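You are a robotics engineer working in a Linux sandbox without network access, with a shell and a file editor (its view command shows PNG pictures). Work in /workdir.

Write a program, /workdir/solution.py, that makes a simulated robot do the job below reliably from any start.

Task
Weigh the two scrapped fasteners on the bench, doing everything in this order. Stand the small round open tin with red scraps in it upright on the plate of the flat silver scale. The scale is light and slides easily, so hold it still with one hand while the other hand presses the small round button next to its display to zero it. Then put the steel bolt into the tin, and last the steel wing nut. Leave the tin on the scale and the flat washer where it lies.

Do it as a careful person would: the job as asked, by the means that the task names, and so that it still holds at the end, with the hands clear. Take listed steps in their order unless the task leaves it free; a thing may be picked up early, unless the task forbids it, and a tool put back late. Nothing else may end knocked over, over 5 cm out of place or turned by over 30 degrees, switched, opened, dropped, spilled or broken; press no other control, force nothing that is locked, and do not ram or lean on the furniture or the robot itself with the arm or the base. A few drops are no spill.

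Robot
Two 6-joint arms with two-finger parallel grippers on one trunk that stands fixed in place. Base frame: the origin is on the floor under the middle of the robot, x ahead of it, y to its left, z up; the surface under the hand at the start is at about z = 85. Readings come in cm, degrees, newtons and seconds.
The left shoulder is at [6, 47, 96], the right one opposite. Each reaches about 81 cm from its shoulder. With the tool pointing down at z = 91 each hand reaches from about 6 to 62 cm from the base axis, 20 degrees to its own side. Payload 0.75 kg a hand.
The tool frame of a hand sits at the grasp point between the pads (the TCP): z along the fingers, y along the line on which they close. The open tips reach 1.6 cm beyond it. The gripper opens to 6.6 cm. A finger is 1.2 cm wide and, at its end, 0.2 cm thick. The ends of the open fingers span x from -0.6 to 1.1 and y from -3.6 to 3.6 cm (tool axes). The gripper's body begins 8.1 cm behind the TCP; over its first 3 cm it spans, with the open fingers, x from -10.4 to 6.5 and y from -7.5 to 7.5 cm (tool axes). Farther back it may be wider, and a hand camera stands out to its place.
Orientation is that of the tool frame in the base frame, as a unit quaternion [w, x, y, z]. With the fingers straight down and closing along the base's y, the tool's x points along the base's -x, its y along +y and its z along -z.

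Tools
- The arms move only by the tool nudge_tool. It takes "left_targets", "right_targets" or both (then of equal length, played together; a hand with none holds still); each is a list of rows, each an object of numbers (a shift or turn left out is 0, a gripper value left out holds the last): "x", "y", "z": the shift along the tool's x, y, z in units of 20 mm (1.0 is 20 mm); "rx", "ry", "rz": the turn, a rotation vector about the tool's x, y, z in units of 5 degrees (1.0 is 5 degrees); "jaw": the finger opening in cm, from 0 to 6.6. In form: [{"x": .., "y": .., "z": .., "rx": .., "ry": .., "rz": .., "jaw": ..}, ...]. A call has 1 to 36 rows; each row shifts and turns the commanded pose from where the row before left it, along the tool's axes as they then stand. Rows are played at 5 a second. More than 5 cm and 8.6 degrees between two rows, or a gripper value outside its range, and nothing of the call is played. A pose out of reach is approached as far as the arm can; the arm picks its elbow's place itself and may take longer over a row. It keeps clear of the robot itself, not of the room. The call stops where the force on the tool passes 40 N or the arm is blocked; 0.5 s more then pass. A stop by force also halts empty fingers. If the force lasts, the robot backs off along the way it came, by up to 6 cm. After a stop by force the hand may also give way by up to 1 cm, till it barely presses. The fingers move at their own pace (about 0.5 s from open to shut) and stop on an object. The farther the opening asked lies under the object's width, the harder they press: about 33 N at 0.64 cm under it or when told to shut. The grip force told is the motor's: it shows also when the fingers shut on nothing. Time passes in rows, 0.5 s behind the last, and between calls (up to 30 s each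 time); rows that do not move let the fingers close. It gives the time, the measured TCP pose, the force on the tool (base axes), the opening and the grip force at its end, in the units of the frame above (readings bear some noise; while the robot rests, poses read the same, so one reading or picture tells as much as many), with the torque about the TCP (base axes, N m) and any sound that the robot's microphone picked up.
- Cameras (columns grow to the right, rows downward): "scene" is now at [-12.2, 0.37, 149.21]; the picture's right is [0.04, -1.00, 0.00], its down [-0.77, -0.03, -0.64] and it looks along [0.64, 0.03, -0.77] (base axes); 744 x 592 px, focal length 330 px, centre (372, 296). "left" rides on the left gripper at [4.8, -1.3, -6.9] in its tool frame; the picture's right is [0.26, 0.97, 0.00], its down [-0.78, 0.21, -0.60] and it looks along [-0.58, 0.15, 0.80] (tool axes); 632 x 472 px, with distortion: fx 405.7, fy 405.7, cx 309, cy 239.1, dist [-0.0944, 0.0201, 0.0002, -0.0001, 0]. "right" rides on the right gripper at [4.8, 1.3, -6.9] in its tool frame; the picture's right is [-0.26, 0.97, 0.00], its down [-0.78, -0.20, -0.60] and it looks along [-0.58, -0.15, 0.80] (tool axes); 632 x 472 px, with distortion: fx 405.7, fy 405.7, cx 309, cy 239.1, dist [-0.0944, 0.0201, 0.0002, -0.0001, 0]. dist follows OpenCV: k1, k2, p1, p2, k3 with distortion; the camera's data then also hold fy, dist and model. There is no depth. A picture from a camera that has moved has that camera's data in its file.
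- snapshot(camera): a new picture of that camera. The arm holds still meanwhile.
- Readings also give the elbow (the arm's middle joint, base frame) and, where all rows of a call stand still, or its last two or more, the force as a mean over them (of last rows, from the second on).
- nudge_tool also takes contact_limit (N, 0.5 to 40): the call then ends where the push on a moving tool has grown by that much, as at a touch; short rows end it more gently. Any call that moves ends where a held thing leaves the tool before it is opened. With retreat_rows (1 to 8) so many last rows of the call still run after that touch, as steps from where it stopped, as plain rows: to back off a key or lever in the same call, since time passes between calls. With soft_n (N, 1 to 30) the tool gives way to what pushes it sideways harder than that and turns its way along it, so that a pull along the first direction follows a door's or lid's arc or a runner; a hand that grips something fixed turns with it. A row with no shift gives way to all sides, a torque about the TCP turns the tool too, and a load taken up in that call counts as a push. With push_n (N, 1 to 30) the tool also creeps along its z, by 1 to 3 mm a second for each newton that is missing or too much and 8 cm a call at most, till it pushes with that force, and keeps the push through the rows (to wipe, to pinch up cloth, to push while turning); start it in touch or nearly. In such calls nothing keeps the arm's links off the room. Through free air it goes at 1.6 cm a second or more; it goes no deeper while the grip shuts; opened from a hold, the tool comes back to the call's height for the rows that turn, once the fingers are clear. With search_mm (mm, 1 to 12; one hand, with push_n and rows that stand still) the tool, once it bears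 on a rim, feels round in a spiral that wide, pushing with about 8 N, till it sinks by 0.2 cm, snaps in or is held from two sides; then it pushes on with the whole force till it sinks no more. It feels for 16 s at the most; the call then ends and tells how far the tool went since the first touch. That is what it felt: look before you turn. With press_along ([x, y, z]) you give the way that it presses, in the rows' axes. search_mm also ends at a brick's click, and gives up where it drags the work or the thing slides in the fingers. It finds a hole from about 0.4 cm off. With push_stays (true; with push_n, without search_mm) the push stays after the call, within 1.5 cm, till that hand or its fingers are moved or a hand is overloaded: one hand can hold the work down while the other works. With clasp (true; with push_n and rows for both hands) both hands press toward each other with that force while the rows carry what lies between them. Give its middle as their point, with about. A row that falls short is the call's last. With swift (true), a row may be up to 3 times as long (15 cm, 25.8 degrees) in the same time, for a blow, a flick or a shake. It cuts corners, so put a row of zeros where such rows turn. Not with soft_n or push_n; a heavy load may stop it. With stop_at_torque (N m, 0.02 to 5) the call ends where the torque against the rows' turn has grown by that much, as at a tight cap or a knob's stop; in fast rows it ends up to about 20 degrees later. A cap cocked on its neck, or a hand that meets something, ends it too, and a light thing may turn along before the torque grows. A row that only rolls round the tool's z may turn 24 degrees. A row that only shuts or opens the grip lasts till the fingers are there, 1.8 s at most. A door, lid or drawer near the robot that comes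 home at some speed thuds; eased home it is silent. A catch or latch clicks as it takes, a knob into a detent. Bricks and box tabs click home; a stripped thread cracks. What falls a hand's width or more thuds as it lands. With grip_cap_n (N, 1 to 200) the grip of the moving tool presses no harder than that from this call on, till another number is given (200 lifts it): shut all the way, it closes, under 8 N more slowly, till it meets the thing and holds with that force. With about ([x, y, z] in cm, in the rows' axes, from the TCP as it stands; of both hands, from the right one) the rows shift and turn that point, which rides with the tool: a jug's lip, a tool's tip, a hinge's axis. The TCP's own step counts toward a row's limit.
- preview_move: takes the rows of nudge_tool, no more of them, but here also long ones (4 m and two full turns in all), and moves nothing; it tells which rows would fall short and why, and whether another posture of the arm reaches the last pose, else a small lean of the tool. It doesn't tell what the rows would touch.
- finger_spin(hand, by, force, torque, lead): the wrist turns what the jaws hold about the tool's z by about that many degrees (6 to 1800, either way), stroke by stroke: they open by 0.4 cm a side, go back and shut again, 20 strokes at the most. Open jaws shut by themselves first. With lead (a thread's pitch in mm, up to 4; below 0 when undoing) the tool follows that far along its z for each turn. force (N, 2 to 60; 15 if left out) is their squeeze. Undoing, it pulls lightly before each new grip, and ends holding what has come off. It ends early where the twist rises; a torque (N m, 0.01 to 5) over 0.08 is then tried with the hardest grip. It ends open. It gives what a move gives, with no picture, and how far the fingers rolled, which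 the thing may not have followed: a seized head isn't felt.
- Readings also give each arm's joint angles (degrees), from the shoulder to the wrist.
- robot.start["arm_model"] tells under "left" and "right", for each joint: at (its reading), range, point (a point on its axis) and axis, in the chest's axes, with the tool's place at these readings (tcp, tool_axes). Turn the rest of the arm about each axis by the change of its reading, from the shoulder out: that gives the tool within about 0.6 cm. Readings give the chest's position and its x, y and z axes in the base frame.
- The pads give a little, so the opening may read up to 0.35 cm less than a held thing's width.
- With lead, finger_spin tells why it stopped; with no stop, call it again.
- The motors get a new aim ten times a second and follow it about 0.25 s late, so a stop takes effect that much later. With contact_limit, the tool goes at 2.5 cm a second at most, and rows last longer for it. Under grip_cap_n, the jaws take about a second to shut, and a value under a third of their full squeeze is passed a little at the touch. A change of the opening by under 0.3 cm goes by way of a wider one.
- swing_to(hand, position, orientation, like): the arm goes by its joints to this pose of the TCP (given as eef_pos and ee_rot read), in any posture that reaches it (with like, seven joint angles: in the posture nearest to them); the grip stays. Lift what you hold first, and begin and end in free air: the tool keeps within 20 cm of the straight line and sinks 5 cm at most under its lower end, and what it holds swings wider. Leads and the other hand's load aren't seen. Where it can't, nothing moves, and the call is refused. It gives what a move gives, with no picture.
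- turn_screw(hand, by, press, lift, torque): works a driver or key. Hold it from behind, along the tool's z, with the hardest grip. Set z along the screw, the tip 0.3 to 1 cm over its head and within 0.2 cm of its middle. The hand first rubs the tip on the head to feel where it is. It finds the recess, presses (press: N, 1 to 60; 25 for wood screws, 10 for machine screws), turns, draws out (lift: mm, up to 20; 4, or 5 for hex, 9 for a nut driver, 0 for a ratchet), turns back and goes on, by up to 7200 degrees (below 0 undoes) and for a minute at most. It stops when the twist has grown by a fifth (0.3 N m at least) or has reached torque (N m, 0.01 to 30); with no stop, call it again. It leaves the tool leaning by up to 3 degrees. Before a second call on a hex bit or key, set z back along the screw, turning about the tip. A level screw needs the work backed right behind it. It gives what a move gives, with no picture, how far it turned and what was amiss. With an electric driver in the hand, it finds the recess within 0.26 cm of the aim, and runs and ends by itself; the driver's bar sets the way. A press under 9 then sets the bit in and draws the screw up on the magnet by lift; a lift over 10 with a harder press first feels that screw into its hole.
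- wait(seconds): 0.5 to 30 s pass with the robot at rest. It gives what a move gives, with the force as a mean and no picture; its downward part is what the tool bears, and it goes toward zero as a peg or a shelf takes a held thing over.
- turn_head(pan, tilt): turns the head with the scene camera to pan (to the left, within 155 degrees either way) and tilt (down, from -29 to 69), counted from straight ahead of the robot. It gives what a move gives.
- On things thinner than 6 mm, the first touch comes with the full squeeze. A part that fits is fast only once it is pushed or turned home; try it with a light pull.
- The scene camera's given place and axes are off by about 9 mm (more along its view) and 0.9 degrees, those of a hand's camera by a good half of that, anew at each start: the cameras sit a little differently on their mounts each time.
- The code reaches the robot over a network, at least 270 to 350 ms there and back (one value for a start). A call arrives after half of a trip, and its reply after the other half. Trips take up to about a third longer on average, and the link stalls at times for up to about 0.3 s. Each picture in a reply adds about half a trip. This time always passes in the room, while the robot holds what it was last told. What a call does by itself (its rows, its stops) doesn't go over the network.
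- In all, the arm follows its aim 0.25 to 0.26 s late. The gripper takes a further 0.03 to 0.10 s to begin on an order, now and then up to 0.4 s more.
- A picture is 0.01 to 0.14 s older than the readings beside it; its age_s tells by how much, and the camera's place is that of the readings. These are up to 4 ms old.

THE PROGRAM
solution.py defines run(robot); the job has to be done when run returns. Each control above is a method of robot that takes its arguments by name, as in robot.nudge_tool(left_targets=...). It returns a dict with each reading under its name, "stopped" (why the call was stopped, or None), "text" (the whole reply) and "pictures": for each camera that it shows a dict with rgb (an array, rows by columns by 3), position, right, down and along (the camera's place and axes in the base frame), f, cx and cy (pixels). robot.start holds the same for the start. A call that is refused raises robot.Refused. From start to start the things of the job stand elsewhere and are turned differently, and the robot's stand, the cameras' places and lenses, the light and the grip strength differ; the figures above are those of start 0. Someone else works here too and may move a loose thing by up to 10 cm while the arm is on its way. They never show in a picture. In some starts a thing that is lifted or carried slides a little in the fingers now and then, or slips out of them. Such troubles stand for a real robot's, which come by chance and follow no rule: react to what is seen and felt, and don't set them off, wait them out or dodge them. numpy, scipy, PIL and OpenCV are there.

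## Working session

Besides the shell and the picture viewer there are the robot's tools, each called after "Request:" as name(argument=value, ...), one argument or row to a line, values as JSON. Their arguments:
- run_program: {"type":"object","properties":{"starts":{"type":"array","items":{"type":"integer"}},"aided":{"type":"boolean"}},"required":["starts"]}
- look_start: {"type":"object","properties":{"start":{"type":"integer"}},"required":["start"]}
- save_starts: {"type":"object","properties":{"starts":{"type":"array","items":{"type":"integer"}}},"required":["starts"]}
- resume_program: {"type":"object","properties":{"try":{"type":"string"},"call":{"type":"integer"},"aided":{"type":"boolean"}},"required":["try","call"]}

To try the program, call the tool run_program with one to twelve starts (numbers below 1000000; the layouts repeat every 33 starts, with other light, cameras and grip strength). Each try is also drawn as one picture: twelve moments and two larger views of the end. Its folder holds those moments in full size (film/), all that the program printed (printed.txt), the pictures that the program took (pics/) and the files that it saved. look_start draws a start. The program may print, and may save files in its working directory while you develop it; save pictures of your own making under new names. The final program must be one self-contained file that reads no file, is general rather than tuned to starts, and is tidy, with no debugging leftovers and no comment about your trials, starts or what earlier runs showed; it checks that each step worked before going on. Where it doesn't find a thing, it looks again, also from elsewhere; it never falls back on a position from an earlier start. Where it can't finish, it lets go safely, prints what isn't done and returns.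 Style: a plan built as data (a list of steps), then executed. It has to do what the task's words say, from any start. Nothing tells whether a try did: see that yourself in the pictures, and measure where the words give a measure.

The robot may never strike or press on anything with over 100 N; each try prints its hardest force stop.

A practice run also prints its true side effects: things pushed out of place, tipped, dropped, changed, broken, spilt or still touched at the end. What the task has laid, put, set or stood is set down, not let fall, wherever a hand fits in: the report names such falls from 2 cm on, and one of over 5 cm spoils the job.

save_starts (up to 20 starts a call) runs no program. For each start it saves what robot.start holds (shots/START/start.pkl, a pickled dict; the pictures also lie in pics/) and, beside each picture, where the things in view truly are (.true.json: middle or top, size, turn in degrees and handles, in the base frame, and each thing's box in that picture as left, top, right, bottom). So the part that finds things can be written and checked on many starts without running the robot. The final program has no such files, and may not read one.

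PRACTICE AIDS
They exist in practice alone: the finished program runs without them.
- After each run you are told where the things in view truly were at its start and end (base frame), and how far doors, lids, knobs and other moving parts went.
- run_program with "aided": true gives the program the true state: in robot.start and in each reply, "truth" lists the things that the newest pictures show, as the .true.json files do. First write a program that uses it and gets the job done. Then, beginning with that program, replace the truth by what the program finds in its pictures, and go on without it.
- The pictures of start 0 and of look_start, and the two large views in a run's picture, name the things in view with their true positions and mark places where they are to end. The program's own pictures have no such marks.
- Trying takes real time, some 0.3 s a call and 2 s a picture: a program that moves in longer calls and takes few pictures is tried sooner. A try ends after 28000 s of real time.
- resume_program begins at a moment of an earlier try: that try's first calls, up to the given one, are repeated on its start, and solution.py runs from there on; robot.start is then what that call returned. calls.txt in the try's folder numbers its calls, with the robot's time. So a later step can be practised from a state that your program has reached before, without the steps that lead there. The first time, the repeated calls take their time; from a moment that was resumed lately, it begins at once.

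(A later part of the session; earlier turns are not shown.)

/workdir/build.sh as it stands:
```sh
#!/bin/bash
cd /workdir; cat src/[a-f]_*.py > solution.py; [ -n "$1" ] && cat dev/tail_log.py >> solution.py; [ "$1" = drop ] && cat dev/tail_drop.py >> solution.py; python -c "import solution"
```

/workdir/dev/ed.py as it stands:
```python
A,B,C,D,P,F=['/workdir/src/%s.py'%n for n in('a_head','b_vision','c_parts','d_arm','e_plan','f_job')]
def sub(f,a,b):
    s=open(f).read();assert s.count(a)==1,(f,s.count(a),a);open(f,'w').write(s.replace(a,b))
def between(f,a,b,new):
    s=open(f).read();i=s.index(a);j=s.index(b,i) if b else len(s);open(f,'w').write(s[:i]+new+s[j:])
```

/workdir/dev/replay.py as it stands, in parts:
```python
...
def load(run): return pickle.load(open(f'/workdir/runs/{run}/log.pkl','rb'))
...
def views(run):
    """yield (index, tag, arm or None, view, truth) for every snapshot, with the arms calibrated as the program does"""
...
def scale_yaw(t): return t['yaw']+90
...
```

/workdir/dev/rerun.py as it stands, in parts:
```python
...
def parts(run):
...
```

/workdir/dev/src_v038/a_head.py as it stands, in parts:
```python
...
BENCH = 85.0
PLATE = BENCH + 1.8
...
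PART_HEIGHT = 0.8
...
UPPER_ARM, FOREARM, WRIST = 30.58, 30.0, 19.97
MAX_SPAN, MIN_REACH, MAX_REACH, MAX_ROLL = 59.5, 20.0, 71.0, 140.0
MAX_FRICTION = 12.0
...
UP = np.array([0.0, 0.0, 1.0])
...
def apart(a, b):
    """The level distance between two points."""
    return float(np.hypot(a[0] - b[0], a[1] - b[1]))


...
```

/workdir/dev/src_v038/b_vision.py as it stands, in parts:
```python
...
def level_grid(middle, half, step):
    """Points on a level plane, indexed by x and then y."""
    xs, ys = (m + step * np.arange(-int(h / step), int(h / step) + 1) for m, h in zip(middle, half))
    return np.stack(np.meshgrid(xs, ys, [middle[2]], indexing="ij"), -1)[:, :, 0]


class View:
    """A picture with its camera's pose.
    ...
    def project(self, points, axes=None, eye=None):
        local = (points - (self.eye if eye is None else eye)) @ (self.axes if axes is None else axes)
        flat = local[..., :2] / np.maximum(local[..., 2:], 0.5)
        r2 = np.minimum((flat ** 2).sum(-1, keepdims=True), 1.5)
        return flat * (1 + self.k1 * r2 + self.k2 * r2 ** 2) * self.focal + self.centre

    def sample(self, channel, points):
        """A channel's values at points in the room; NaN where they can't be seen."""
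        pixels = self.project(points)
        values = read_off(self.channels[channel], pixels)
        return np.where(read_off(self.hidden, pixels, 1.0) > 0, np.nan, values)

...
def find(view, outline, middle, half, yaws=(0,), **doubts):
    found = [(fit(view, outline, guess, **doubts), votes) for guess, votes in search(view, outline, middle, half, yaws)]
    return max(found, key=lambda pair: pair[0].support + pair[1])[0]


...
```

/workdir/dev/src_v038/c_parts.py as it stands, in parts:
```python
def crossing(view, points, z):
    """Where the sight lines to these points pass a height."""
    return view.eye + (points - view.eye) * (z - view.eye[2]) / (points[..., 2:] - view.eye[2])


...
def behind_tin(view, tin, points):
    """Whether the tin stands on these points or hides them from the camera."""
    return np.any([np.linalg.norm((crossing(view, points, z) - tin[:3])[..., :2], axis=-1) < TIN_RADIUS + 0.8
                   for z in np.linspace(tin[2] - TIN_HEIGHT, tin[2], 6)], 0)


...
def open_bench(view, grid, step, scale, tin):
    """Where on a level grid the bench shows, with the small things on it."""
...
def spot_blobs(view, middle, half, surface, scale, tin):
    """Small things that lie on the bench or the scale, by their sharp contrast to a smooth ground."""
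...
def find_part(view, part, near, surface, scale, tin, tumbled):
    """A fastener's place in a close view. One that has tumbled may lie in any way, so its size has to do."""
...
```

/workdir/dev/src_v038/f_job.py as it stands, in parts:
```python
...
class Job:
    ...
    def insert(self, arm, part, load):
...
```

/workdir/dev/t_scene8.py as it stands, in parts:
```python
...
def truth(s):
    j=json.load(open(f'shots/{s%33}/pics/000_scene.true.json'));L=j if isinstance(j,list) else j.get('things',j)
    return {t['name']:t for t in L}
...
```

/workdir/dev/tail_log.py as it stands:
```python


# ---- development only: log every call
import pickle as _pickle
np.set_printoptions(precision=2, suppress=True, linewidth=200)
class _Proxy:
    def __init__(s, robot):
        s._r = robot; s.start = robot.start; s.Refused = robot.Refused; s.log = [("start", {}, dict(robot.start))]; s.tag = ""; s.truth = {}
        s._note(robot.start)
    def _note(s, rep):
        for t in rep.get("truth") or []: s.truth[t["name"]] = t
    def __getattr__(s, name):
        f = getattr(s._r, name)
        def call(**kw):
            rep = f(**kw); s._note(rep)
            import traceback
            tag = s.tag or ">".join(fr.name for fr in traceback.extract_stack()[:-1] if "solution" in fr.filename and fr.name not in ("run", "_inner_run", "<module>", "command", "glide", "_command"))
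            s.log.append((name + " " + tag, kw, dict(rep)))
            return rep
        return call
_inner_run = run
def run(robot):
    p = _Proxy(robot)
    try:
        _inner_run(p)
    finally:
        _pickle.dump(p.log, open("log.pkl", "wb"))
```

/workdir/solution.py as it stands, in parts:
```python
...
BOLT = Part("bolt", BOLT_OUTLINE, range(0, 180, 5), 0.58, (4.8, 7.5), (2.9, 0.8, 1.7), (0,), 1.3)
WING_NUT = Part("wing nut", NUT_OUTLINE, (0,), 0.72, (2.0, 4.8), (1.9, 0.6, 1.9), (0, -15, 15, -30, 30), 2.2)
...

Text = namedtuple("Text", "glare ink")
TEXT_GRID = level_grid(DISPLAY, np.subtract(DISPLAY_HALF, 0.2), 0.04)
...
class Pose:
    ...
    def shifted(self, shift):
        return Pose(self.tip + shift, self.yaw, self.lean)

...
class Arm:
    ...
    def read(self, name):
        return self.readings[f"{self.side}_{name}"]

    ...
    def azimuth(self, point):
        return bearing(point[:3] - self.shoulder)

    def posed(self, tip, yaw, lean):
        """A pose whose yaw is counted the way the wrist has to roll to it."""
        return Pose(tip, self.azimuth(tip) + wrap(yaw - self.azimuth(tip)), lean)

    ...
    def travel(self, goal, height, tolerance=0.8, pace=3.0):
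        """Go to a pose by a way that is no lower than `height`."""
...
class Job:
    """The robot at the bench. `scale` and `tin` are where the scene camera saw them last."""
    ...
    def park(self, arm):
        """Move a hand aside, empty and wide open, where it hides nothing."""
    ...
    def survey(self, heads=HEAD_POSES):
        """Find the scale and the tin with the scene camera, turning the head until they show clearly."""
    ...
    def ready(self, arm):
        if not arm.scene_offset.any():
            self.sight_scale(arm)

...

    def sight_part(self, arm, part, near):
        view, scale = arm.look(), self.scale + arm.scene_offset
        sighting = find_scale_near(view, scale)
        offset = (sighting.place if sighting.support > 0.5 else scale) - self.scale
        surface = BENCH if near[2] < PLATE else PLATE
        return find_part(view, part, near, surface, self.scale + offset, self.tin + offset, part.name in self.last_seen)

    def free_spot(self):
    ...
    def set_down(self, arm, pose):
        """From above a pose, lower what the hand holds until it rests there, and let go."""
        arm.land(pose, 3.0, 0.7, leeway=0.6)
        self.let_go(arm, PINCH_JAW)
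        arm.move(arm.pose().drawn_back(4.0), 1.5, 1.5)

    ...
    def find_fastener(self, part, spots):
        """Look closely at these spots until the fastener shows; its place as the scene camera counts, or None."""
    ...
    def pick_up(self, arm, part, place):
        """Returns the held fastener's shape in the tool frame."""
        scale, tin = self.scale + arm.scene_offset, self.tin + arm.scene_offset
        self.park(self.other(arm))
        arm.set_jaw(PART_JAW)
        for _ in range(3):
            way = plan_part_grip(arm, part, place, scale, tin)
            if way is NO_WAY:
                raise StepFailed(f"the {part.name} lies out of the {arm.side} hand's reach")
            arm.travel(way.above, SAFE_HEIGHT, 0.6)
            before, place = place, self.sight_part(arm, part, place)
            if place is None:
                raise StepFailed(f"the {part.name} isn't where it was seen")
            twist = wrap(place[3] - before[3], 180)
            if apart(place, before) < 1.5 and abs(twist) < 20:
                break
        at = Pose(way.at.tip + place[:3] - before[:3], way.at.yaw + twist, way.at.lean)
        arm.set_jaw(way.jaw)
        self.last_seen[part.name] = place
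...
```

Request:
run_program(
  starts=[230],
  aided=true,
)

```text
start 230: the program ran to its end; ended at 348 s after 223 calls; force stops 0; side effects: none; picture: runs/045_start230/film.png
truly, at the start (base frame, cm): scrap tin middle [27.3, 23.6, 88.5], turned -103.0 degrees; check scale pan top [37.6, -9.7, 86.8], turned -56.0 degrees; check scale middle [36.1, -10.7, 85.9], turned -56.0 degrees; check scale tare button middle [32.0, -20.1, 86.9], slid to -0.0 (shut 0.0, open 0.2); bolt middle [32.1, -34.3, 85.9], turned 169.0 degrees; wing nut middle [45.5, -38.0, 86.0], turned -45.0 degrees; washer middle [27.0, 7.9, 85.1], turned -90.0 degrees; used post cap middle [29.1, 22.6, 86.0], turned -103.0 degrees; used post cap middle [27.3, 23.6, 86.0], turned -103.0 degrees; used post cap middle [25.5, 24.6, 86.0], turned -103.0 degrees; right bench drawer middle [37.9, 10.0, 71.9], slid to 0.0 (shut 0.0, open 38.0)
truly, at the end (base frame, cm): scrap tin middle [27.3, 23.6, 88.5], turned -103.0 degrees; check scale pan top [37.6, -9.7, 86.8], turned -56.0 degrees; check scale middle [36.1, -10.7, 85.9], turned -56.0 degrees; check scale tare button middle [32.0, -20.1, 86.9], slid to -0.0 (shut 0.0, open 0.2); bolt middle [32.1, -34.3, 85.9], turned 169.0 degrees; wing nut middle [45.5, -38.0, 86.0], turned -45.0 degrees; used post cap middle [25.5, 24.6, 86.0], turned -103.0 degrees; used post cap middle [27.3, 23.6, 86.0], turned -103.0 degrees; used post cap middle [29.1, 22.6, 86.0], turned -103.0 degrees; dark tray middle [61.5, 53.0, 87.5], turned -88.0 degrees
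truly, parts that move: check scale tare button slides from 0 (shut) to 2 (open) mm: -0 at the start, -0 to -0 on the way, -0 at the end; right bench drawer slides from 0 (shut) to 380 (open) mm: 0 at the start, 0 to 0 on the way, 0 at the end
[[-175.0, 175.0], [-104.0, 70.0], [0.0, 0.0], [2.0, 178.0], [-175.0, 175.0], [-105.0, 126.0], [-175.0, 175.0]]
0 18 0: 0.3 0.4 1 F8  | 50: 0.1 -0.1 0 F8  | 95: 0.3 -0.1 0 F8  | -50: 0.2 0.2 1 F7  | -95: 0.1 -0.1 0 F8  [-0.8, -23.8, 0.0, 148.3, -1.7, 54.9, 94.5]
0 16 0: 0.2 -0.2 0 F7  | 50: 0.1 -0.1 0 F9  | 95: 0.2 -0.1 0 F9  | -50: 0.1 -0.2 0 F9  | -95: 0.1 -0.1 0 F8  [-1.1, -28.7, 0.0, 151.7, -1.8, 56.2, 94.3]
0 14 0: 0.2 0.2 1 F8  | 50: 0.1 -0.1 0 F9  | 95: 0.4 0.3 1 F8  | -50: 0.3 -0.0 1 F7  | -95: 0.5 0.4 1 F9  [-1.6, -34.5, 0.0, 154.0, -2.2, 59.0, 94.0]
0 12 0: 0.2 0.3 1 F9  | 50: 0.5 2.4 1 F8  | 95: 0.5 3.5 2 F8 the right hand didn't get where it was sent | -50: 0.2 3.5 1 F7 the right hand didn't get where it was sent | -95: 0.4 3.6 1 F8 the right hand didn't get where it was sent [-1.5, -44.1, 0.0, 152.0, -1.5, 70.1, 93.4]
35 18 0: 0.0 -0.2 0 F8  | 50: 0.2 -0.0 0 F8  | 95: 0.1 -0.1 0 F8  | -50: 0.5 0.4 1 F7  | -95: 0.1 -0.1 0 F7  [34.4, -24.1, 0.0, 148.6, -2.0, 54.8, 94.7]
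35 16 0: 0.2 0.4 1 F8  | 50: 0.2 -0.1 0 F8  | 95: 0.3 0.5 1 F7  | -50: 0.5 0.4 1 F8  | -95: 0.2 -0.1 1 F6  [34.1, -28.2, 0.0, 151.5, -2.0, 56.3, 94.7]
35 14 0: 0.3 0.5 1 F7  | 50: 0.5 0.3 1 F8  | 95: 0.6 1.2 1 F7  | -50: 0.3 0.2 1 F8  | -95: 0.6 1.2 1 F8  [33.6, -35.4, 0.0, 152.8, -1.9, 60.7, 94.3]
35 12 0: 0.0 -0.0 0 F10  | 50: 0.4 3.6 1 F8 the right hand didn't get where it was sent | 95: 0.6 3.9 2 F7 the right hand didn't get where it was sent | -50: 0.3 3.2 2 F7 the right hand didn't get where it was sent | -95: 0.5 4.0 2 F8 the right hand didn't get where it was sent [34.1, -44.6, 0.0, 151.3, -2.0, 71.1, 94.4]
```

```bash
cd /workdir && sed -i 's/MAX_SPAN, MIN_REACH, MAX_REACH, MAX_ROLL = 59.5, 20.0, 71.0, 140.0/MAX_SPAN, MIN_REACH, MAX_REACH, MAX_ROLL = 59.5, 14.5, 71.0, 140.0/' src/a_head.py && grep -n "MIN_REACH" src/*.py && cat > dev/tail_edge.py <<'E'

# ---- development only: first lay the fasteners near the shoulder and the bench's edges
_normal = _inner_run
def _edge(robot):
    job = Job(robot); job.survey(); arm = job.right; job.ready(arm)
    rng = np.random.default_rng(int(robot.start["pictures"]["scene"]["f"] * 10))
    near = robot.truth["right bench drawer"]["centre"][0] - 18.9 if "right bench drawer" in robot.truth else 19.0
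    side = robot.truth["right bench drawer"]["centre"][1] - 63 if "right bench drawer" in robot.truth else -53.0
    spots = [(near + rng.uniform(3.5, 5), max(side + rng.uniform(4, 7), -52)), (near + rng.uniform(2.5, 4), rng.uniform(-38, -33))]
    if rng.random() < 0.5: spots.reverse()
    for part, spot in zip((BOLT, WING_NUT), spots):
        b = robot.truth[part.name]
        place = job.find_fastener(part, [np.r_[b["centre"][:2], BENCH + PART_HEIGHT, 0]])
        job.pick_up(arm, part, place + arm.scene_offset)
        g = arm.picked_at
        landing = arm.posed((*spot, g.tip[2]), arm.azimuth(np.r_[spot, 0]) + rng.uniform(-90, 90), (0, 0))
        arm.travel(landing.shifted(4.0 * UP), 92, 1.5, 2.0)
        job.set_down(arm, landing); job.park(arm)
        print(part.name, "laid at", np.round(spot, 1))
    job.last_seen.clear()
    global Job
    made = Job; Job = lambda robot: job
    _normal(robot)
_inner_run = _edge
E
sed -i 's/^    global Job\n//' dev/tail_edge.py; python - <<'E'
s=open('/workdir/dev/tail_edge.py').read()
s=s.replace("    global Job\n    made = Job; Job = lambda robot: job\n","    globals()['Job'] = lambda robot: job\n")
open('/workdir/dev/tail_edge.py','w').write(s)
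E
./build.sh dev; cat dev/tail_edge.py >> solution.py; python -c "import solution"
```

```text
src/a_head.py:34:MAX_SPAN, MIN_REACH, MAX_REACH, MAX_ROLL = 59.5, 14.5, 71.0, 140.0
src/d_arm.py:163:        return (self.overreach(pose) <= -spare and apart(pose.tip, self.shoulder) > MIN_REACH
```

Request:
run_program(
  starts=[230,208,200,213],
  aided=true,
)

```text
start 230: the program ran to its end; ended at 366 s after 209 calls; force stops 0; side effects: none; picture: runs/046_start230/film.png
truly, at the start (base frame, cm): scrap tin middle [27.3, 23.6, 88.5], turned -103.0 degrees; check scale pan top [37.6, -9.7, 86.8], turned -56.0 degrees; check scale middle [36.1, -10.7, 85.9], turned -56.0 degrees; check scale tare button middle [32.0, -20.1, 86.9], slid to -0.0 (shut 0.0, open 0.2); bolt middle [32.1, -34.3, 85.9], turned 169.0 degrees; wing nut middle [45.5, -38.0, 86.0], turned -45.0 degrees; washer middle [27.0, 7.9, 85.1], turned -90.0 degrees; used post cap middle [29.1, 22.6, 86.0], turned -103.0 degrees; used post cap middle [27.3, 23.6, 86.0], turned -103.0 degrees; used post cap middle [25.5, 24.6, 86.0], turned -103.0 degrees; right bench drawer middle [37.9, 10.0, 71.9], slid to 0.0 (shut 0.0, open 38.0)
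truly, at the end (base frame, cm): scrap tin middle [36.9, -8.7, 90.3], turned -141.0 degrees; check scale middle [36.1, -10.7, 85.9], turned -56.0 degrees; check scale tare button middle [32.0, -20.1, 86.9], slid to -0.0 (shut 0.0, open 0.2); bolt middle [36.8, -9.7, 88.7], turned -131.0 degrees; dark tray middle [61.5, 53.0, 87.5], turned -88.0 degrees
truly, parts that move: check scale tare button slides from 0 (shut) to 2 (open) mm: -0 at the start, -0 to 2 on the way, -0 at the end; right bench drawer slides from 0 (shut) to 380 (open) mm: 0 at the start, 0 to 0 on the way, 0 at the end; START key slides from 0 (shut) to 5 (open) mm: -0 at the start, -0 to -0 on the way, -0 at the end; STOP key slides from 0 (shut) to 5 (open) mm: -0 at the start, -0 to -0 on the way, -0 at the end; direction dial turns from -40 (shut) to 40 (open) degrees: 40 at the start, 40 to 40 on the way, 40 at the end; lane dial turns from -135 (shut) to 135 (open) degrees: -135 at the start, -135 to -135 on the way, -135 at the end; emergency stop slides from 0 (shut) to 8 (open) mm: 0 at the start, 0 to 0 on the way, 0 at the end; main switch of the conveyor turns from -40 (shut) to 40 (open) degrees: -40 at the start, -40 to -40 on the way, -40 at the end
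bolt laid at [ 22.8 -48.3]
wing nut laid at [ 22.7 -36.3]
Done: stand the tin on the scale
Done: hold the scale and zero it
Done: put the bolt into the tin
Done: put the wing nut into the tin
Done: leave the tin on the scale with the hands clear

start 208: the program ran to its end; ended at 376 s after 222 calls; force stops 0; side effects: none; picture: runs/046_start208/film.png
truly, at the start (base frame, cm): scrap tin middle [29.4, 21.3, 88.5], turned -39.0 degrees; check scale pan top [36.7, -5.1, 86.8], turned -75.0 degrees; check scale middle [35.0, -5.6, 85.9], turned -75.0 degrees; check scale tare button middle [28.1, -13.2, 86.9], slid to -0.0 (shut 0.0, open 0.2); bolt middle [33.1, -35.1, 85.9], turned -168.0 degrees; wing nut middle [48.5, -20.0, 86.0], turned -139.0 degrees; washer middle [27.0, 12.1, 85.1], turned -90.0 degrees; used post cap middle [27.7, 20.1, 86.0], turned -39.0 degrees; used post cap middle [29.4, 21.3, 86.0], turned -39.0 degrees; used post cap middle [31.1, 22.5, 86.0], turned -39.0 degrees; right bench drawer middle [37.9, 5.0, 71.9], slid to 0.0 (shut 0.0, open 38.0)
truly, at the end (base frame, cm): scrap tin middle [36.1, -4.1, 90.3], turned -85.0 degrees; check scale middle [35.0, -5.6, 85.9], turned -75.0 degrees; check scale tare button middle [28.2, -13.2, 86.9], slid to -0.0 (shut 0.0, open 0.2); wing nut middle [35.9, -4.4, 89.3], turned -120.0 degrees; dark tray middle [61.5, 48.0, 87.5], turned -89.0 degrees
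truly, parts that move: check scale tare button slides from 0 (shut) to 2 (open) mm: -0 at the start, -0 to 2 on the way, -0 at the end; right bench drawer slides from 0 (shut) to 380 (open) mm: 0 at the start, 0 to 0 on the way, 0 at the end; lane dial turns from -135 (shut) to 135 (open) degrees: -135 at the start, -135 to -135 on the way, -135 at the end; direction dial turns from -40 (shut) to 40 (open) degrees: 40 at the start, 40 to 40 on the way, 40 at the end; START key slides from 0 (shut) to 5 (open) mm: -0 at the start, -0 to -0 on the way, -0 at the end; STOP key slides from 0 (shut) to 5 (open) mm: -0 at the start, -0 to -0 on the way, -0 at the end; clamp dial turns from -40 (shut) to 40 (open) degrees: -40 at the start, -40 to -40 on the way, -40 at the end; power switch of the date coder turns from 8 (shut) to -8 (open) degrees: 8 at the start, 8 to 8 on the way, 8 at the end
bolt laid at [ 23.4 -52. ]
wing nut laid at [ 22.5 -37.2]
Done: stand the tin on the scale
Done: hold the scale and zero it
Done: put the bolt into the tin
Trying to put the wing nut into the tin: the wing nut isn't where it was seen
Done: put the wing nut into the tin
Done: leave the tin on the scale with the hands clear

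start 200: the program ran to its end; ended at 389 s after 224 calls; force stops 0; side effects: none; picture: runs/046_start200/film.png
truly, at the start (base frame, cm): scrap tin middle [27.7, 28.8, 88.5], turned -35.0 degrees; check scale pan top [39.1, -2.5, 86.8], turned -82.0 degrees; check scale middle [37.3, -2.8, 85.9], turned -82.0 degrees; check scale tare button middle [29.6, -9.5, 86.9], slid to -0.0 (shut 0.0, open 0.2); bolt middle [35.0, -30.4, 85.9], turned 96.0 degrees; wing nut middle [33.7, -22.2, 86.0], turned 53.0 degrees; washer middle [27.0, 12.4, 85.1], turned -90.0 degrees; used post cap middle [27.7, 28.8, 86.0], turned -35.0 degrees; used post cap middle [29.3, 30.1, 86.0], turned -35.0 degrees; right bench drawer middle [37.9, 10.0, 71.9], slid to 0.0 (shut 0.0, open 38.0)
truly, at the end (base frame, cm): scrap tin middle [38.3, -2.1, 90.3], turned -63.0 degrees; check scale middle [37.3, -2.8, 85.9], turned -82.0 degrees; check scale tare button middle [29.6, -9.5, 86.9], slid to -0.0 (shut 0.0, open 0.2); bolt middle [22.0, -34.8, 85.9], turned 114.0 degrees; wing nut middle [23.8, -48.1, 86.0], turned 8.0 degrees; dark tray middle [61.5, 53.0, 87.5], turned -89.0 degrees
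truly, parts that move: check scale tare button slides from 0 (shut) to 2 (open) mm: -0 at the start, -0 to 1.3 on the way, -0 at the end; right bench drawer slides from 0 (shut) to 380 (open) mm: 0 at the start, 0 to 0 on the way, 0 at the end; direction dial turns from -40 (shut) to 40 (open) degrees: 40 at the start, 40 to 40 on the way, 40 at the end; lane dial turns from -135 (shut) to 135 (open) degrees: -135 at the start, -135 to -135 on the way, -135 at the end
bolt laid at [ 21.7 -34.7]
wing nut laid at [ 23.5 -48.7]
Done: stand the tin on the scale
Done: hold the scale and zero it
Trying to put the bolt into the tin: the bolt isn't where it was seen
Trying to put the bolt into the tin: the bolt isn't where it was seen
Trying to put the bolt into the tin: the bolt isn't where it was seen
Trying to put the bolt into the tin: the bolt isn't where it was seen
Trying to put the bolt into the tin: the bolt isn't where it was seen
Not done: put the bolt into the tin; put the wing nut into the tin; leave the tin on the scale with the hands clear

start 213: the program ran to its end; ended at 394 s after 221 calls; force stops 0; side effects: none; picture: runs/046_start213/film.png
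truly, at the start (base frame, cm): scrap tin middle [44.2, 22.2, 88.5], turned 97.0 degrees; check scale pan top [53.2, -0.7, 86.8], turned -78.0 degrees; check scale middle [51.4, -1.1, 85.9], turned -78.0 degrees; check scale tare button middle [44.2, -8.3, 86.9], slid to -0.0 (shut 0.0, open 0.2); bolt middle [35.2, -31.5, 85.9], turned -177.0 degrees; wing nut middle [62.9, -15.6, 86.0], turned 123.0 degrees; washer middle [35.9, 20.0, 85.1], turned -90.0 degrees; used post cap middle [44.2, 22.2, 86.0], turned 97.0 degrees; used post cap middle [46.3, 21.9, 86.0], turned 97.0 degrees; right bench drawer middle [42.9, 5.0, 71.9], slid to 0.0 (shut 0.0, open 38.0)
truly, at the end (base frame, cm): scrap tin middle [51.6, -1.4, 90.3], turned 84.0 degrees; check scale pan top [53.2, -0.7, 86.8], turned -78.0 degrees; check scale middle [51.4, -1.1, 85.9], turned -78.0 degrees; check scale tare button middle [44.2, -8.3, 86.9], slid to -0.0 (shut 0.0, open 0.2); washer middle [35.9, 20.0, 85.1], turned -90.0 degrees
truly, parts that move: check scale tare button slides from 0 (shut) to 2 (open) mm: -0 at the start, -0 to 2 on the way, -0 at the end; right bench drawer slides from 0 (shut) to 380 (open) mm: 0 at the start, 0 to 0 on the way, 0 at the end; lane dial turns from -135 (shut) to 135 (open) degrees: -135 at the start, -135 to -135 on the way, -135 at the end; direction dial turns from -40 (shut) to 40 (open) degrees: 40 at the start, 40 to 40 on the way, 40 at the end; START key slides from 0 (shut) to 5 (open) mm: -0 at the start, -0 to -0 on the way, -0 at the end; clamp dial turns from -40 (shut) to 40 (open) degrees: -40 at the start, -40 to -40 on the way, -40 at the end; power switch of the date coder turns from 8 (shut) to -8 (open) degrees: 8 at the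 start, 8 to 8 on the way, 8 at the end; main switch of the conveyor turns from -40 (shut) to 40 (open) degrees: -40 at the start, -40 to -40 on the way, -40 at the end
bolt laid at [ 28.1 -51.8]
wing nut laid at [ 27.7 -35.8]
Done: stand the tin on the scale
Done: hold the scale and zero it
Done: put the bolt into the tin
Done: put the wing nut into the tin
Done: leave the tin on the scale with the hands clear
```

```bash
cd /workdir; ls runs | tail -4; python - <<'E'
import cv2,numpy as np,glob
def tile(run,fs,out):
    ims=[]
    for f in fs:
        im=cv2.resize(cv2.imread(f),(474,354),interpolation=cv2.INTER_AREA)
        cv2.putText(im,run+' '+f.split('/')[-1][:-4],(2,345),0,.7,(255,0,255),2);ims.append(im)
    return ims
g=lambda r:sorted(glob.glob(f'runs/046_start{r}/pics/*_right.png'),key=lambda f:int(f.split('/')[-1].split('_')[0]))
a=tile('200',g(200)[-4:],None)
print([f.split('/')[-1] for f in g(208)])
b=tile('208',g(208)[-7:-3],None)
cv2.imwrite('pics/edge.png',np.vstack([np.hstack(a),np.hstack(b)]))
E
cat dev/rerun.py dev/replay.py | head -80
```

```text
046_start200
046_start208
046_start213
046_start230
['000_right.png', '008_right.png', '011_right.png', '018_right.png', '050_right.png', '057_right.png', '124_right.png', '145_right.png', '164_right.png', '169_right.png', '175_right.png', '190_right.png', '204_right.png', '210_right.png', '216_right.png', '225_right.png', '231_right.png', '243_right.png', '256_right.png']
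"""Feed a log to the current code and keep the arguments of find_part: parts(run) -> [(k, args, result, truth)]"""
import sys,os,copy;sys.path.insert(0,'/workdir/dev')
import replay
from replay import *
class End(BaseException): pass
class Bot:
    class Refused(Exception): pass
    def __init__(s,L): s.L=L;s.k=0;s.start=L[0][2];s.T={}
    def __getattr__(s,name):
        def call(**kw):
            s.k+=1
            if s.k>=len(s.L) or s.L[s.k][0].split(' ')[0]!=name or set(kw)!=set(s.L[s.k][1]): print('diverged at',s.k);raise End
            for t in s.L[s.k][2].get('truth') or []: s.T[t['name']]=t
            return dict(s.L[s.k][2])
        return call
def parts(run):
    fn=f'/workdir/runs/{run}/parts.pkl'
    if not os.path.exists(fn):
        bot=Bot(load(run));out=[];orig=replay.S['find_part']
        def spy(view,part,*a):
            r=orig(view,part,*a);d=dict(view.__dict__);d['channels']={k:v.astype(np.float16) for k,v in d['channels'].items()}
            out.append((bot.k,d,part.name,a,r,dict(bot.T)));return r
        replay.S['find_part']=spy
        try: replay.S['run'](bot)
        except End: pass
        replay.S['find_part']=orig;pickle.dump(out,open(fn,'wb'))
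    for k,d,name,a,r,T in pickle.load(open(fn,'rb')):
        v=View.__new__(View);v.__dict__.update(d);v.channels={k:x.astype(np.float32) for k,x in d['channels'].items()}
        yield k,v,BOLT if name=='bolt' else WING_NUT,a,r,T
if __name__=='__main__':
    ims=[]
    for spec in sys.argv[1:]:
        run,_,ks=spec.partition(':');ks=[int(x) for x in ks.split(',') if x]
        for k,v,part,(near,surface,scale,tin,tumbled),r,T in parts(run):
            now=find_part(v,part,near,surface,scale,tin,tumbled);t=np.array(T[part.name]['centre'])
            f=lambda p:'-' if p is None else '%.1f'%apart(p,t)
            print(k,part.name[0],'P' if surface>BENCH else '',f(r),f(now),end=' | ')
            if k in ks:
                print('\n',[(f(b.place),round(b.length,1),round(b.width,1),round(float(b.contrast),2)) for b in spot_blobs(v,near,(10,10),surface,scale,tin)],scale[:2]-T['check scale']['centre'][:2])
                im=cv2.cvtColor(v.grey.astype(np.uint8),cv2.COLOR_GRAY2BGR)
                g=level_grid(np.r_[near[:2],surface+.8],(10,10),.06);fr=(open_bench if surface==BENCH else open_plate)(v,g,.06,scale,tin)
                for q in v.project(g[::5,::5][fr[::5,::5]]): cv2.circle(im,tuple(int(x) for x in q),1,(0,255,0),-1)
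                ims.append(im)
        print()
    if ims: cv2.imwrite('/workdir/pics/tin.png',np.hstack(ims))
"""Replay a logged run through the current src code up to a divergence; collects views. Usage: from replay import *"""
import pickle,glob,numpy as np,cv2
np.set_printoptions(precision=2,suppress=True,linewidth=200)
S={}
for f in sorted(glob.glob('/workdir/src/[a-f]_*.py')): exec(compile(open(f).read(),f,'exec'),S)
globals().update({k:v for k,v in S.items() if not k.startswith('__')})
def load(run): return pickle.load(open(f'/workdir/runs/{run}/log.pkl','rb'))
class Fake:
    class Refused(Exception): pass
    def __init__(s): s.rep=None
    def snapshot(s,camera): return s.rep
def views(run):
    """yield (index, tag, arm or None, view, truth) for every snapshot, with the arms calibrated as the program does"""
    L=load(run);fk=Fake();rd=dict(L[0][2]);arms={s:Arm(fk,rd,s) for s in('left','right')};truth={}
    for k,(tag,kw,r) in enumerate(L):
        for t in r.get('truth') or []: truth[t['name']]=t
        if tag.startswith('nudge'): rd.update(r)
        if tag.startswith('snapshot'):
            c=kw['camera']
            if c=='scene': yield k,tag,None,View(r['pictures']['scene']),truth;continue
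            fk.rep=r;a=arms[c];v=a.look()
            if 'sight_scale' in tag or 'scale_views' in tag:
                t=truth['check scale'];e=np.r_[t['centre'][:2],PLATE,scale_yaw(t)]
                s=find(v,SCALE_OUTLINE,e,(13,13),e[3]+np.arange(-21,22,3),height_doubt=2.0,tilt_doubt=5.0)
                v.sighting=s
                if s.support>.55: v.scale=a.learn(v,s,PLATE)
            yield k,tag,a,v,truth
def scale_yaw(t): return t['yaw']+90
def cached(run):
    """(k, tag, side, view, truth, rgb) for every snapshot, cached"""
    import os,copy
    fn=f'/workdir/runs/{run}/views2.pkl'
    if not os.path.exists(fn):
        L=load(run);out=[]
        for k,tag,a,v,T in views(run):
```

View /workdir/pics/edge.png

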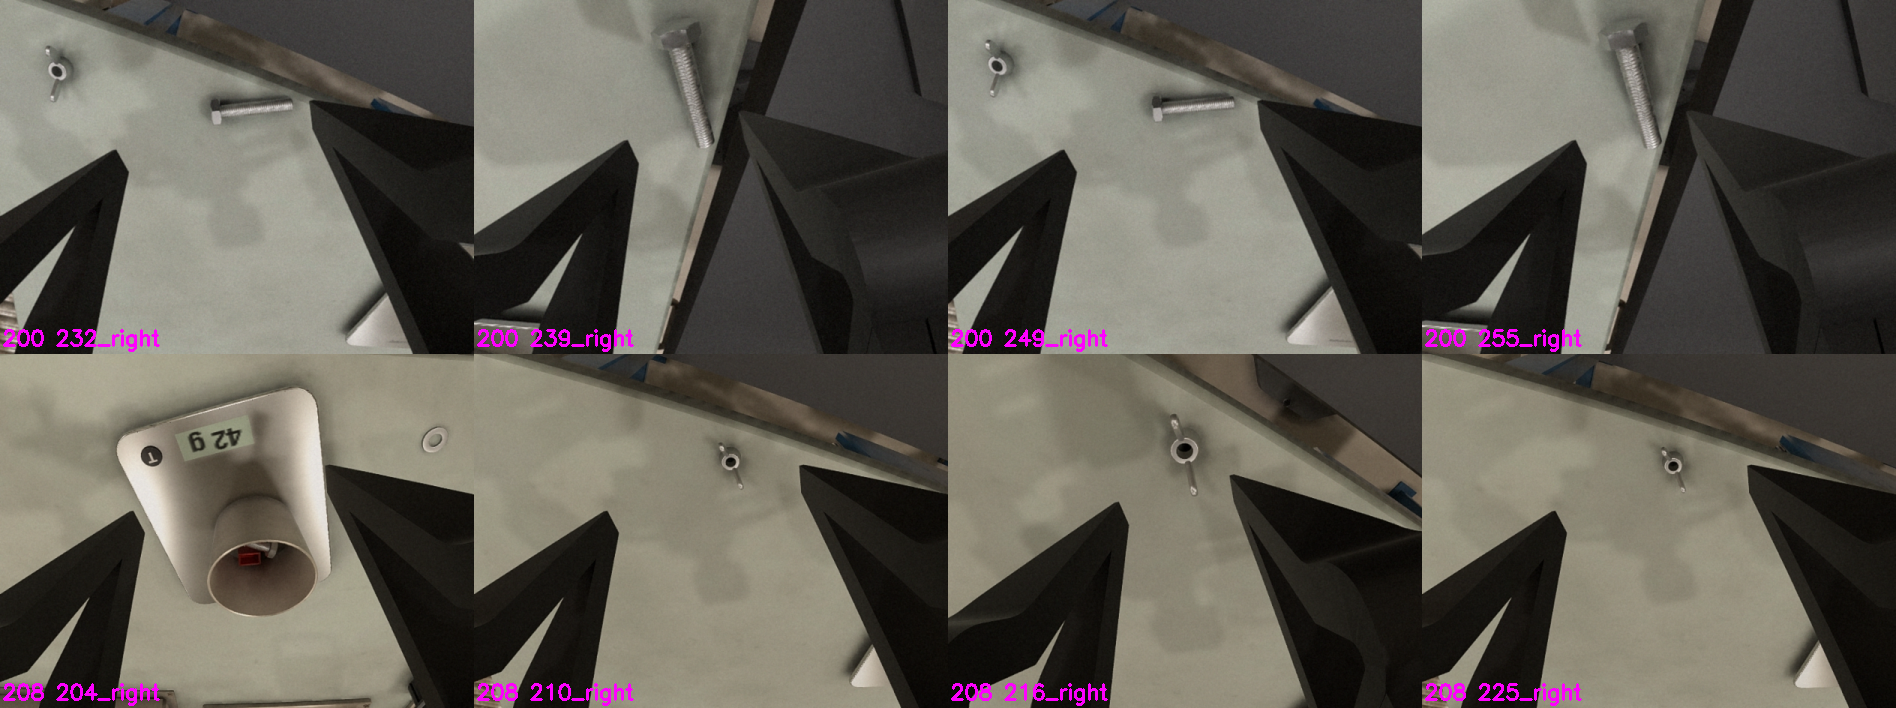

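```bash
cd /workdir && cat > dev/t_edge.py <<'E'
import sys;sys.path.insert(0,'dev')
from replay import *
import os,copy
fn='dev/edge_views.pkl'
if not os.path.exists(fn):
    out=[]
    for run in ('046_start200','046_start208','046_start230','046_start213'):
        for k,tag,a,v,T in views(run):
            if 'sight_part' in tag: out.append((run,k,tag,dict(v.__dict__),copy.deepcopy(T)))
    pickle.dump(out,open(fn,'wb'))
ims=[]
for run,k,tag,d,T in pickle.load(open(fn,'rb')):
    v=View.__new__(View);v.__dict__.update(d)
    t=T['check scale'];scale=np.r_[t['centre'][:2],PLATE,scale_yaw(t)];tin=np.r_[T['scrap tin']['centre'],0]+(0,0,3.5,0)
    s='%s %d %s'%(run[-3:],k,'close' if 'pick_up' in tag else 'far')
    for part in (BOLT,WING_NUT):
        c=np.r_[T[part.name]['centre'][:2],BENCH+.8,T[part.name]['yaw']]
        px=v.project(c[:3])
        if c[0]<30 and 200<px[0]<420 and 20<px[1]<220:
            r=find_part(v,part,c,BENCH,scale,tin,False);dr=find(v,part.outline,c,[part.half_size[0]]*2,part.yaws)
            s+=' %s %s direct %.2f %.1f %s'%(part.name,None if r is None else '%.1f'%apart(r,c),dr.support,apart(dr.place,c),[(round(apart(b.place,c),1),round(b.length,1),round(b.width,1)) for b in spot_blobs(v,c,(10,10),BENCH,scale,tin)])
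            if r is None and len(ims)<4 and (run[-3:]=='208' or len(ims)<2):
                im=cv2.cvtColor(v.grey.astype(np.uint8),cv2.COLOR_GRAY2BGR)
                g=level_grid(c[:3],(10,10),.06);fr=open_bench(v,g,.06,scale,tin)
                for q in v.project(g[::3,::3][fr[::3,::3]]): cv2.circle(im,tuple(int(x) for x in q),1,(0,255,0),-1)
                ims.append(im)
    print(s)
if ims: cv2.imwrite('pics/tin.png',np.hstack(ims))
E
python dev/t_edge.py
```

```text
200 8 far
200 14 close
200 39 far
200 46 close
200 152 far bolt 0.6 direct 0.94 0.6 [(0.9, np.float64(5.6), np.float64(2.1))]
200 158 close bolt None direct 0.93 0.4 [(6.6, np.float64(4.7), np.float64(0.3))]
200 167 far bolt 0.6 direct 0.88 0.6 [(1.1, np.float64(5.2), np.float64(2.2))]
200 173 close bolt None direct 0.94 0.4 []
200 182 far bolt 0.6 direct 0.90 0.6 [(0.9, np.float64(5.6), np.float64(2.1))]
200 188 close bolt None direct 0.94 0.4 [(7.2, np.float64(5.8), np.float64(0.3))]
200 197 far bolt 0.6 direct 0.90 0.6 [(1.2, np.float64(4.9), np.float64(2.1))]
200 204 close bolt None direct 0.95 0.3 [(7.5, np.float64(5.3), np.float64(0.3))]
200 213 far bolt 0.6 direct 0.93 0.6 [(0.9, np.float64(5.6), np.float64(2.1))]
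200 219 close bolt None direct 0.93 0.4 [(6.9, np.float64(5.2), np.float64(0.3))]
208 9 far
208 15 close
208 40 far
208 46 close
208 140 far bolt 0.7 direct 0.95 0.7 [(0.6, np.float64(6.0), np.float64(1.7))]
208 146 close bolt 0.5 direct 0.94 0.4 [(0.4, np.float64(6.2), np.float64(1.9))]
208 177 far wing nut 0.8 direct 1.00 0.8 [(0.8, np.float64(4.0), np.float64(1.7))]
208 183 close wing nut None direct 1.00 0.4 [(0.7, np.float64(4.3), np.float64(1.1))]
208 191 far wing nut 0.8 direct 1.00 0.8 [(0.8, np.float64(4.0), np.float64(1.7))]
208 197 close wing nut 0.4 direct 1.00 0.4 [(0.7, np.float64(4.3), np.float64(1.2))]
230 9 far
230 14 close
230 37 far
230 44 close
230 142 far bolt 0.2 direct 0.95 0.2 [(0.4, np.float64(6.2), np.float64(1.9))]
230 148 close bolt 0.4 direct 0.93 0.4 [(0.5, np.float64(6.4), np.float64(1.9))]
230 178 far wing nut 0.2 direct 1.00 0.2 [(0.2, np.float64(4.1), np.float64(1.7))]
230 184 close wing nut 0.1 direct 1.00 0.1 [(0.2, np.float64(4.3), np.float64(1.7))]
213 8 far
213 13 close
213 36 far
213 42 close
213 141 far wing nut 0.7 direct 1.00 0.7 [(1.1, np.float64(3.4), np.float64(1.9))]
213 147 far
213 154 far bolt 1.1 direct 0.91 1.1 [(1.1, np.float64(6.4), np.float64(8.5))]
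213 160 close bolt 1.2 direct 0.90 1.2 [(1.2, np.float64(5.4), np.float64(1.9))]
213 187 far wing nut 0.7 direct 0.96 0.7 [(1.2, np.float64(3.5), np.float64(1.9))]
213 193 close wing nut 0.7 direct 1.00 0.7 [(1.4, np.float64(3.3), np.float64(1.7))]
```

View /workdir/pics/tin.png

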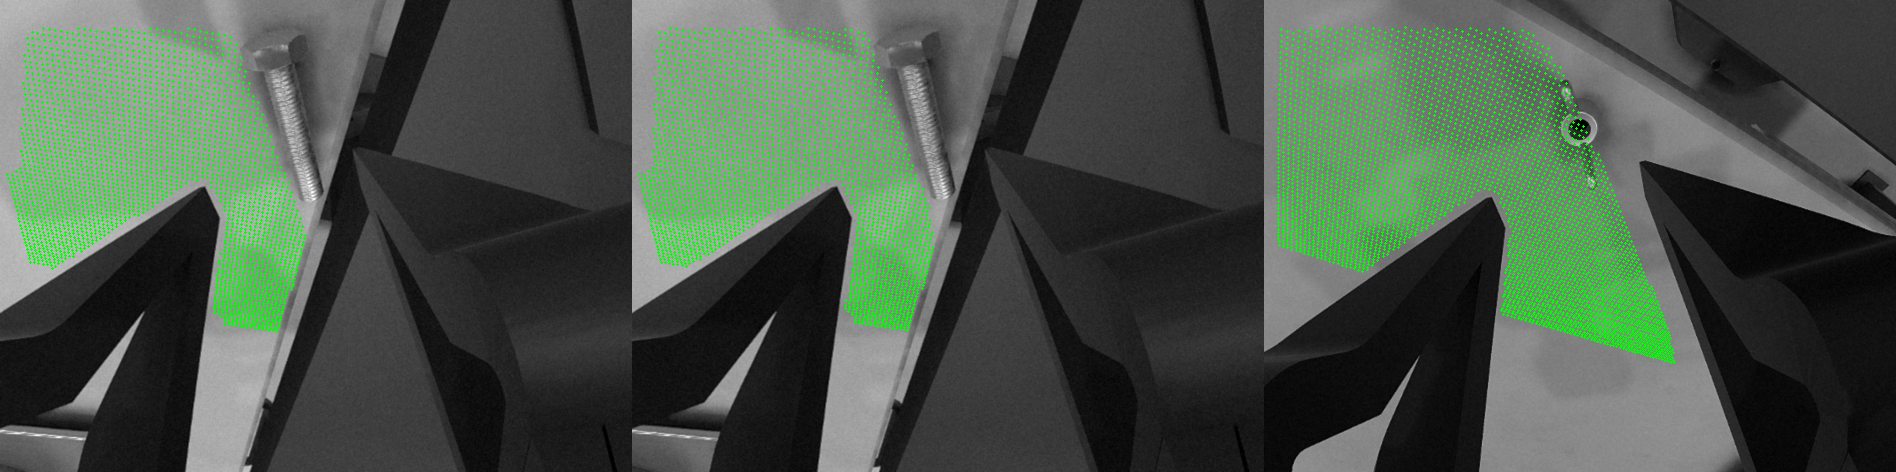

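```bash
cd /workdir && ls runs/*/parts.pkl | wc -l; cat > dev/t_direct.py <<'E'
import sys;sys.path.insert(0,'dev')
from rerun import *
rng=np.random.default_rng(0);res={'bolt':[],'wing nut':[]};good={'bolt':[],'wing nut':[]}
items=[]
for f in sorted(glob.glob('runs/*/parts.pkl')):
    for k,v,part,(near,surface,scale,tin,tumbled),r,T in parts(f.split('/')[1]):
        if surface==BENCH: items.append((f.split('/')[1],k,v,near,scale,tin,T))
for run,k,tag,d,T in pickle.load(open('dev/edge_views.pkl','rb')):
    v=View.__new__(View);v.__dict__.update(d);t=T['check scale']
    near=np.r_[crossing(v,v.eye+v.axes@[0,-3,15.],BENCH+.8),0]
    items.append((run,k,v,near,np.r_[t['centre'][:2],PLATE,scale_yaw(t)],np.r_[T['scrap tin']['centre'],0]+(0,0,3.5,0),T))
print(len(items))
for run,k,v,near,scale,tin,T in items:
    spots=[near+np.r_[rng.uniform(-6,6,2),0,0] for _ in range(2)]+[np.r_[T[n]['centre'][:2],BENCH+.8,0] for n in ('washer','bolt','wing nut') if n in T]
    for s in spots:
        if not np.isfinite(v.sample('light',s[None,:3])[0]) or behind_tin(v,tin,s[:3]): continue
        for part in (BOLT,WING_NUT):
            if part.name not in T: continue
            g=find(v,part.outline,s,[part.half_size[0]]*2,part.yaws);d=apart(g.place,T[part.name]['centre'])
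            (res if d>3.5 else good if d<1.5 else {part.name:[]})[part.name].append((round(float(g.support),2),run,k,np.round(g.place[:2],1).tolist()))
for n in res: print(n,len(res[n]),sorted(res[n])[::-1][:6],'\n true',len(good[n]),np.percentile([g[0] for g in good[n]],[5,25,50]))
E
time python dev/t_direct.py
```

```text
4
88
bolt 183 [(0.93, '046_start200', 219, [19.9, -28.8]), (0.78, '018_start200', 117, [31.1, -25.1]), (0.73, '018_start200', 203, [31.2, -25.3]), (0.7, '046_start208', 191, [17.4, -38.3]), (0.7, '019_start202', 203, [19.3, 3.1]), (0.67, '046_start230', 184, [19.3, -37.1])] 
 true 74 [0.77 0.89 0.91]
wing nut 196 [(0.57, '046_start230', 184, [19.1, -36.5]), (0.57, '046_start200', 182, [20.6, -33.6]), (0.57, '019_start202', 258, [26.6, 30.4]), (0.54, '046_start200', 152, [22.6, -37.9]), (0.54, '019_start219', 82, [32.2, -14.5]), (0.54, '019_start213', 226, [34.8, 20.0])] 
 true 63 [0.58 0.88 1.  ]
real	1m5.889s
user	1m4.524s
sys	0m0.608s
```

```bash
cd /workdir && python - <<'E'
import sys;sys.path.insert(0,'dev')
from ed import *
sub(C,'''Text = namedtuple("Text", "glare ink")''','''def confirm_part(view, part, place):
    """A fastener's place by its outline alone, if it still lies as it was just seen. Works at the bench's edge too."""
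    sighting = find(view, part.outline, place, (1.5, 1.5), (place[3],))
    return np.r_[sighting.place[:3], place[3]] if sighting.support > 0.85 else None


Text = namedtuple("Text", "glare ink")''')
sub(F,'''    def sight_part(self, arm, part, near):
''','''    def sight_part(self, arm, part, near, just_seen=False):
''')
sub(F,'''        return find_part(view, part, near, surface, self.scale + offset, self.tin + offset, part.name in self.last_seen)
''','''        scale, tin = self.scale + offset, self.tin + offset
        place = find_part(view, part, near, surface, scale, tin, part.name in self.last_seen)
        return confirm_part(view, part, near) if place is None and just_seen else place
''')
sub(F,'''before, place = place, self.sight_part(arm, part, place)''','''before, place = place, self.sight_part(arm, part, place, just_seen=True)''')
E
./build.sh; awk 'length>120' solution.py
python - <<'E'
import sys;sys.path.insert(0,'/workdir/dev')
from replay import *
rng=np.random.default_rng(1)
for run,k,tag,d,T in pickle.load(open('dev/edge_views.pkl','rb')):
    if 'pick_up' not in tag: continue
    v=View.__new__(View);v.__dict__.update(d)
    for part in (BOLT,WING_NUT):
        c=np.r_[T[part.name]['centre'][:2],BENCH+.8,T[part.name]['yaw']];px=v.project(c[:3])
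        if 200<px[0]<420 and 20<px[1]<220:
            out=[]
            for _ in range(5):
                r=confirm_part(v,part,c+np.r_[rng.uniform(-.7,.7,2),0,rng.uniform(-4,4)]);out.append('-' if r is None else '%.1f'%apart(r,c))
            print(run[-3:],k,part.name,out)
E
./build.sh dev; cat dev/tail_edge.py >> solution.py
```

```text
200 14 bolt ['0.3', '0.3', '0.3', '0.3', '0.3']
200 46 wing nut ['0.5', '0.5', '0.5', '0.5', '0.5']
200 158 bolt ['0.4', '0.4', '0.4', '0.4', '0.4']
200 173 bolt ['0.4', '0.4', '0.4', '0.4', '0.4']
200 188 bolt ['0.4', '0.4', '0.4', '0.4', '0.4']
200 204 bolt ['0.4', '0.3', '0.3', '0.3', '0.3']
200 219 bolt ['0.4', '0.4', '0.4', '0.4', '0.4']
208 15 bolt ['0.7', '0.7', '0.7', '0.7', '0.7']
208 46 wing nut ['0.6', '0.6', '0.6', '0.6', '0.6']
208 146 bolt ['0.6', '0.4', '0.4', '0.6', '0.4']
208 183 wing nut ['0.4', '0.4', '0.4', '0.4', '0.4']
208 197 wing nut ['0.4', '0.4', '0.4', '0.4', '0.4']
230 14 bolt ['0.3', '0.3', '0.7', '0.2', '0.7']
230 44 wing nut ['0.3', '0.3', '0.3', '0.3', '0.3']
230 148 bolt ['0.4', '0.7', '0.7', '0.7', '0.4']
230 184 wing nut ['0.1', '0.1', '0.1', '0.1', '0.1']
213 13 bolt ['1.1', '0.8', '1.2', '0.8', '0.7']
213 42 wing nut ['1.1', '1.1', '1.1', '1.1', '1.1']
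213 160 bolt ['1.2', '1.2', '1.2', '1.2', '1.2']
213 193 wing nut ['0.7', '0.7', '0.7', '0.7', '0.7']
```

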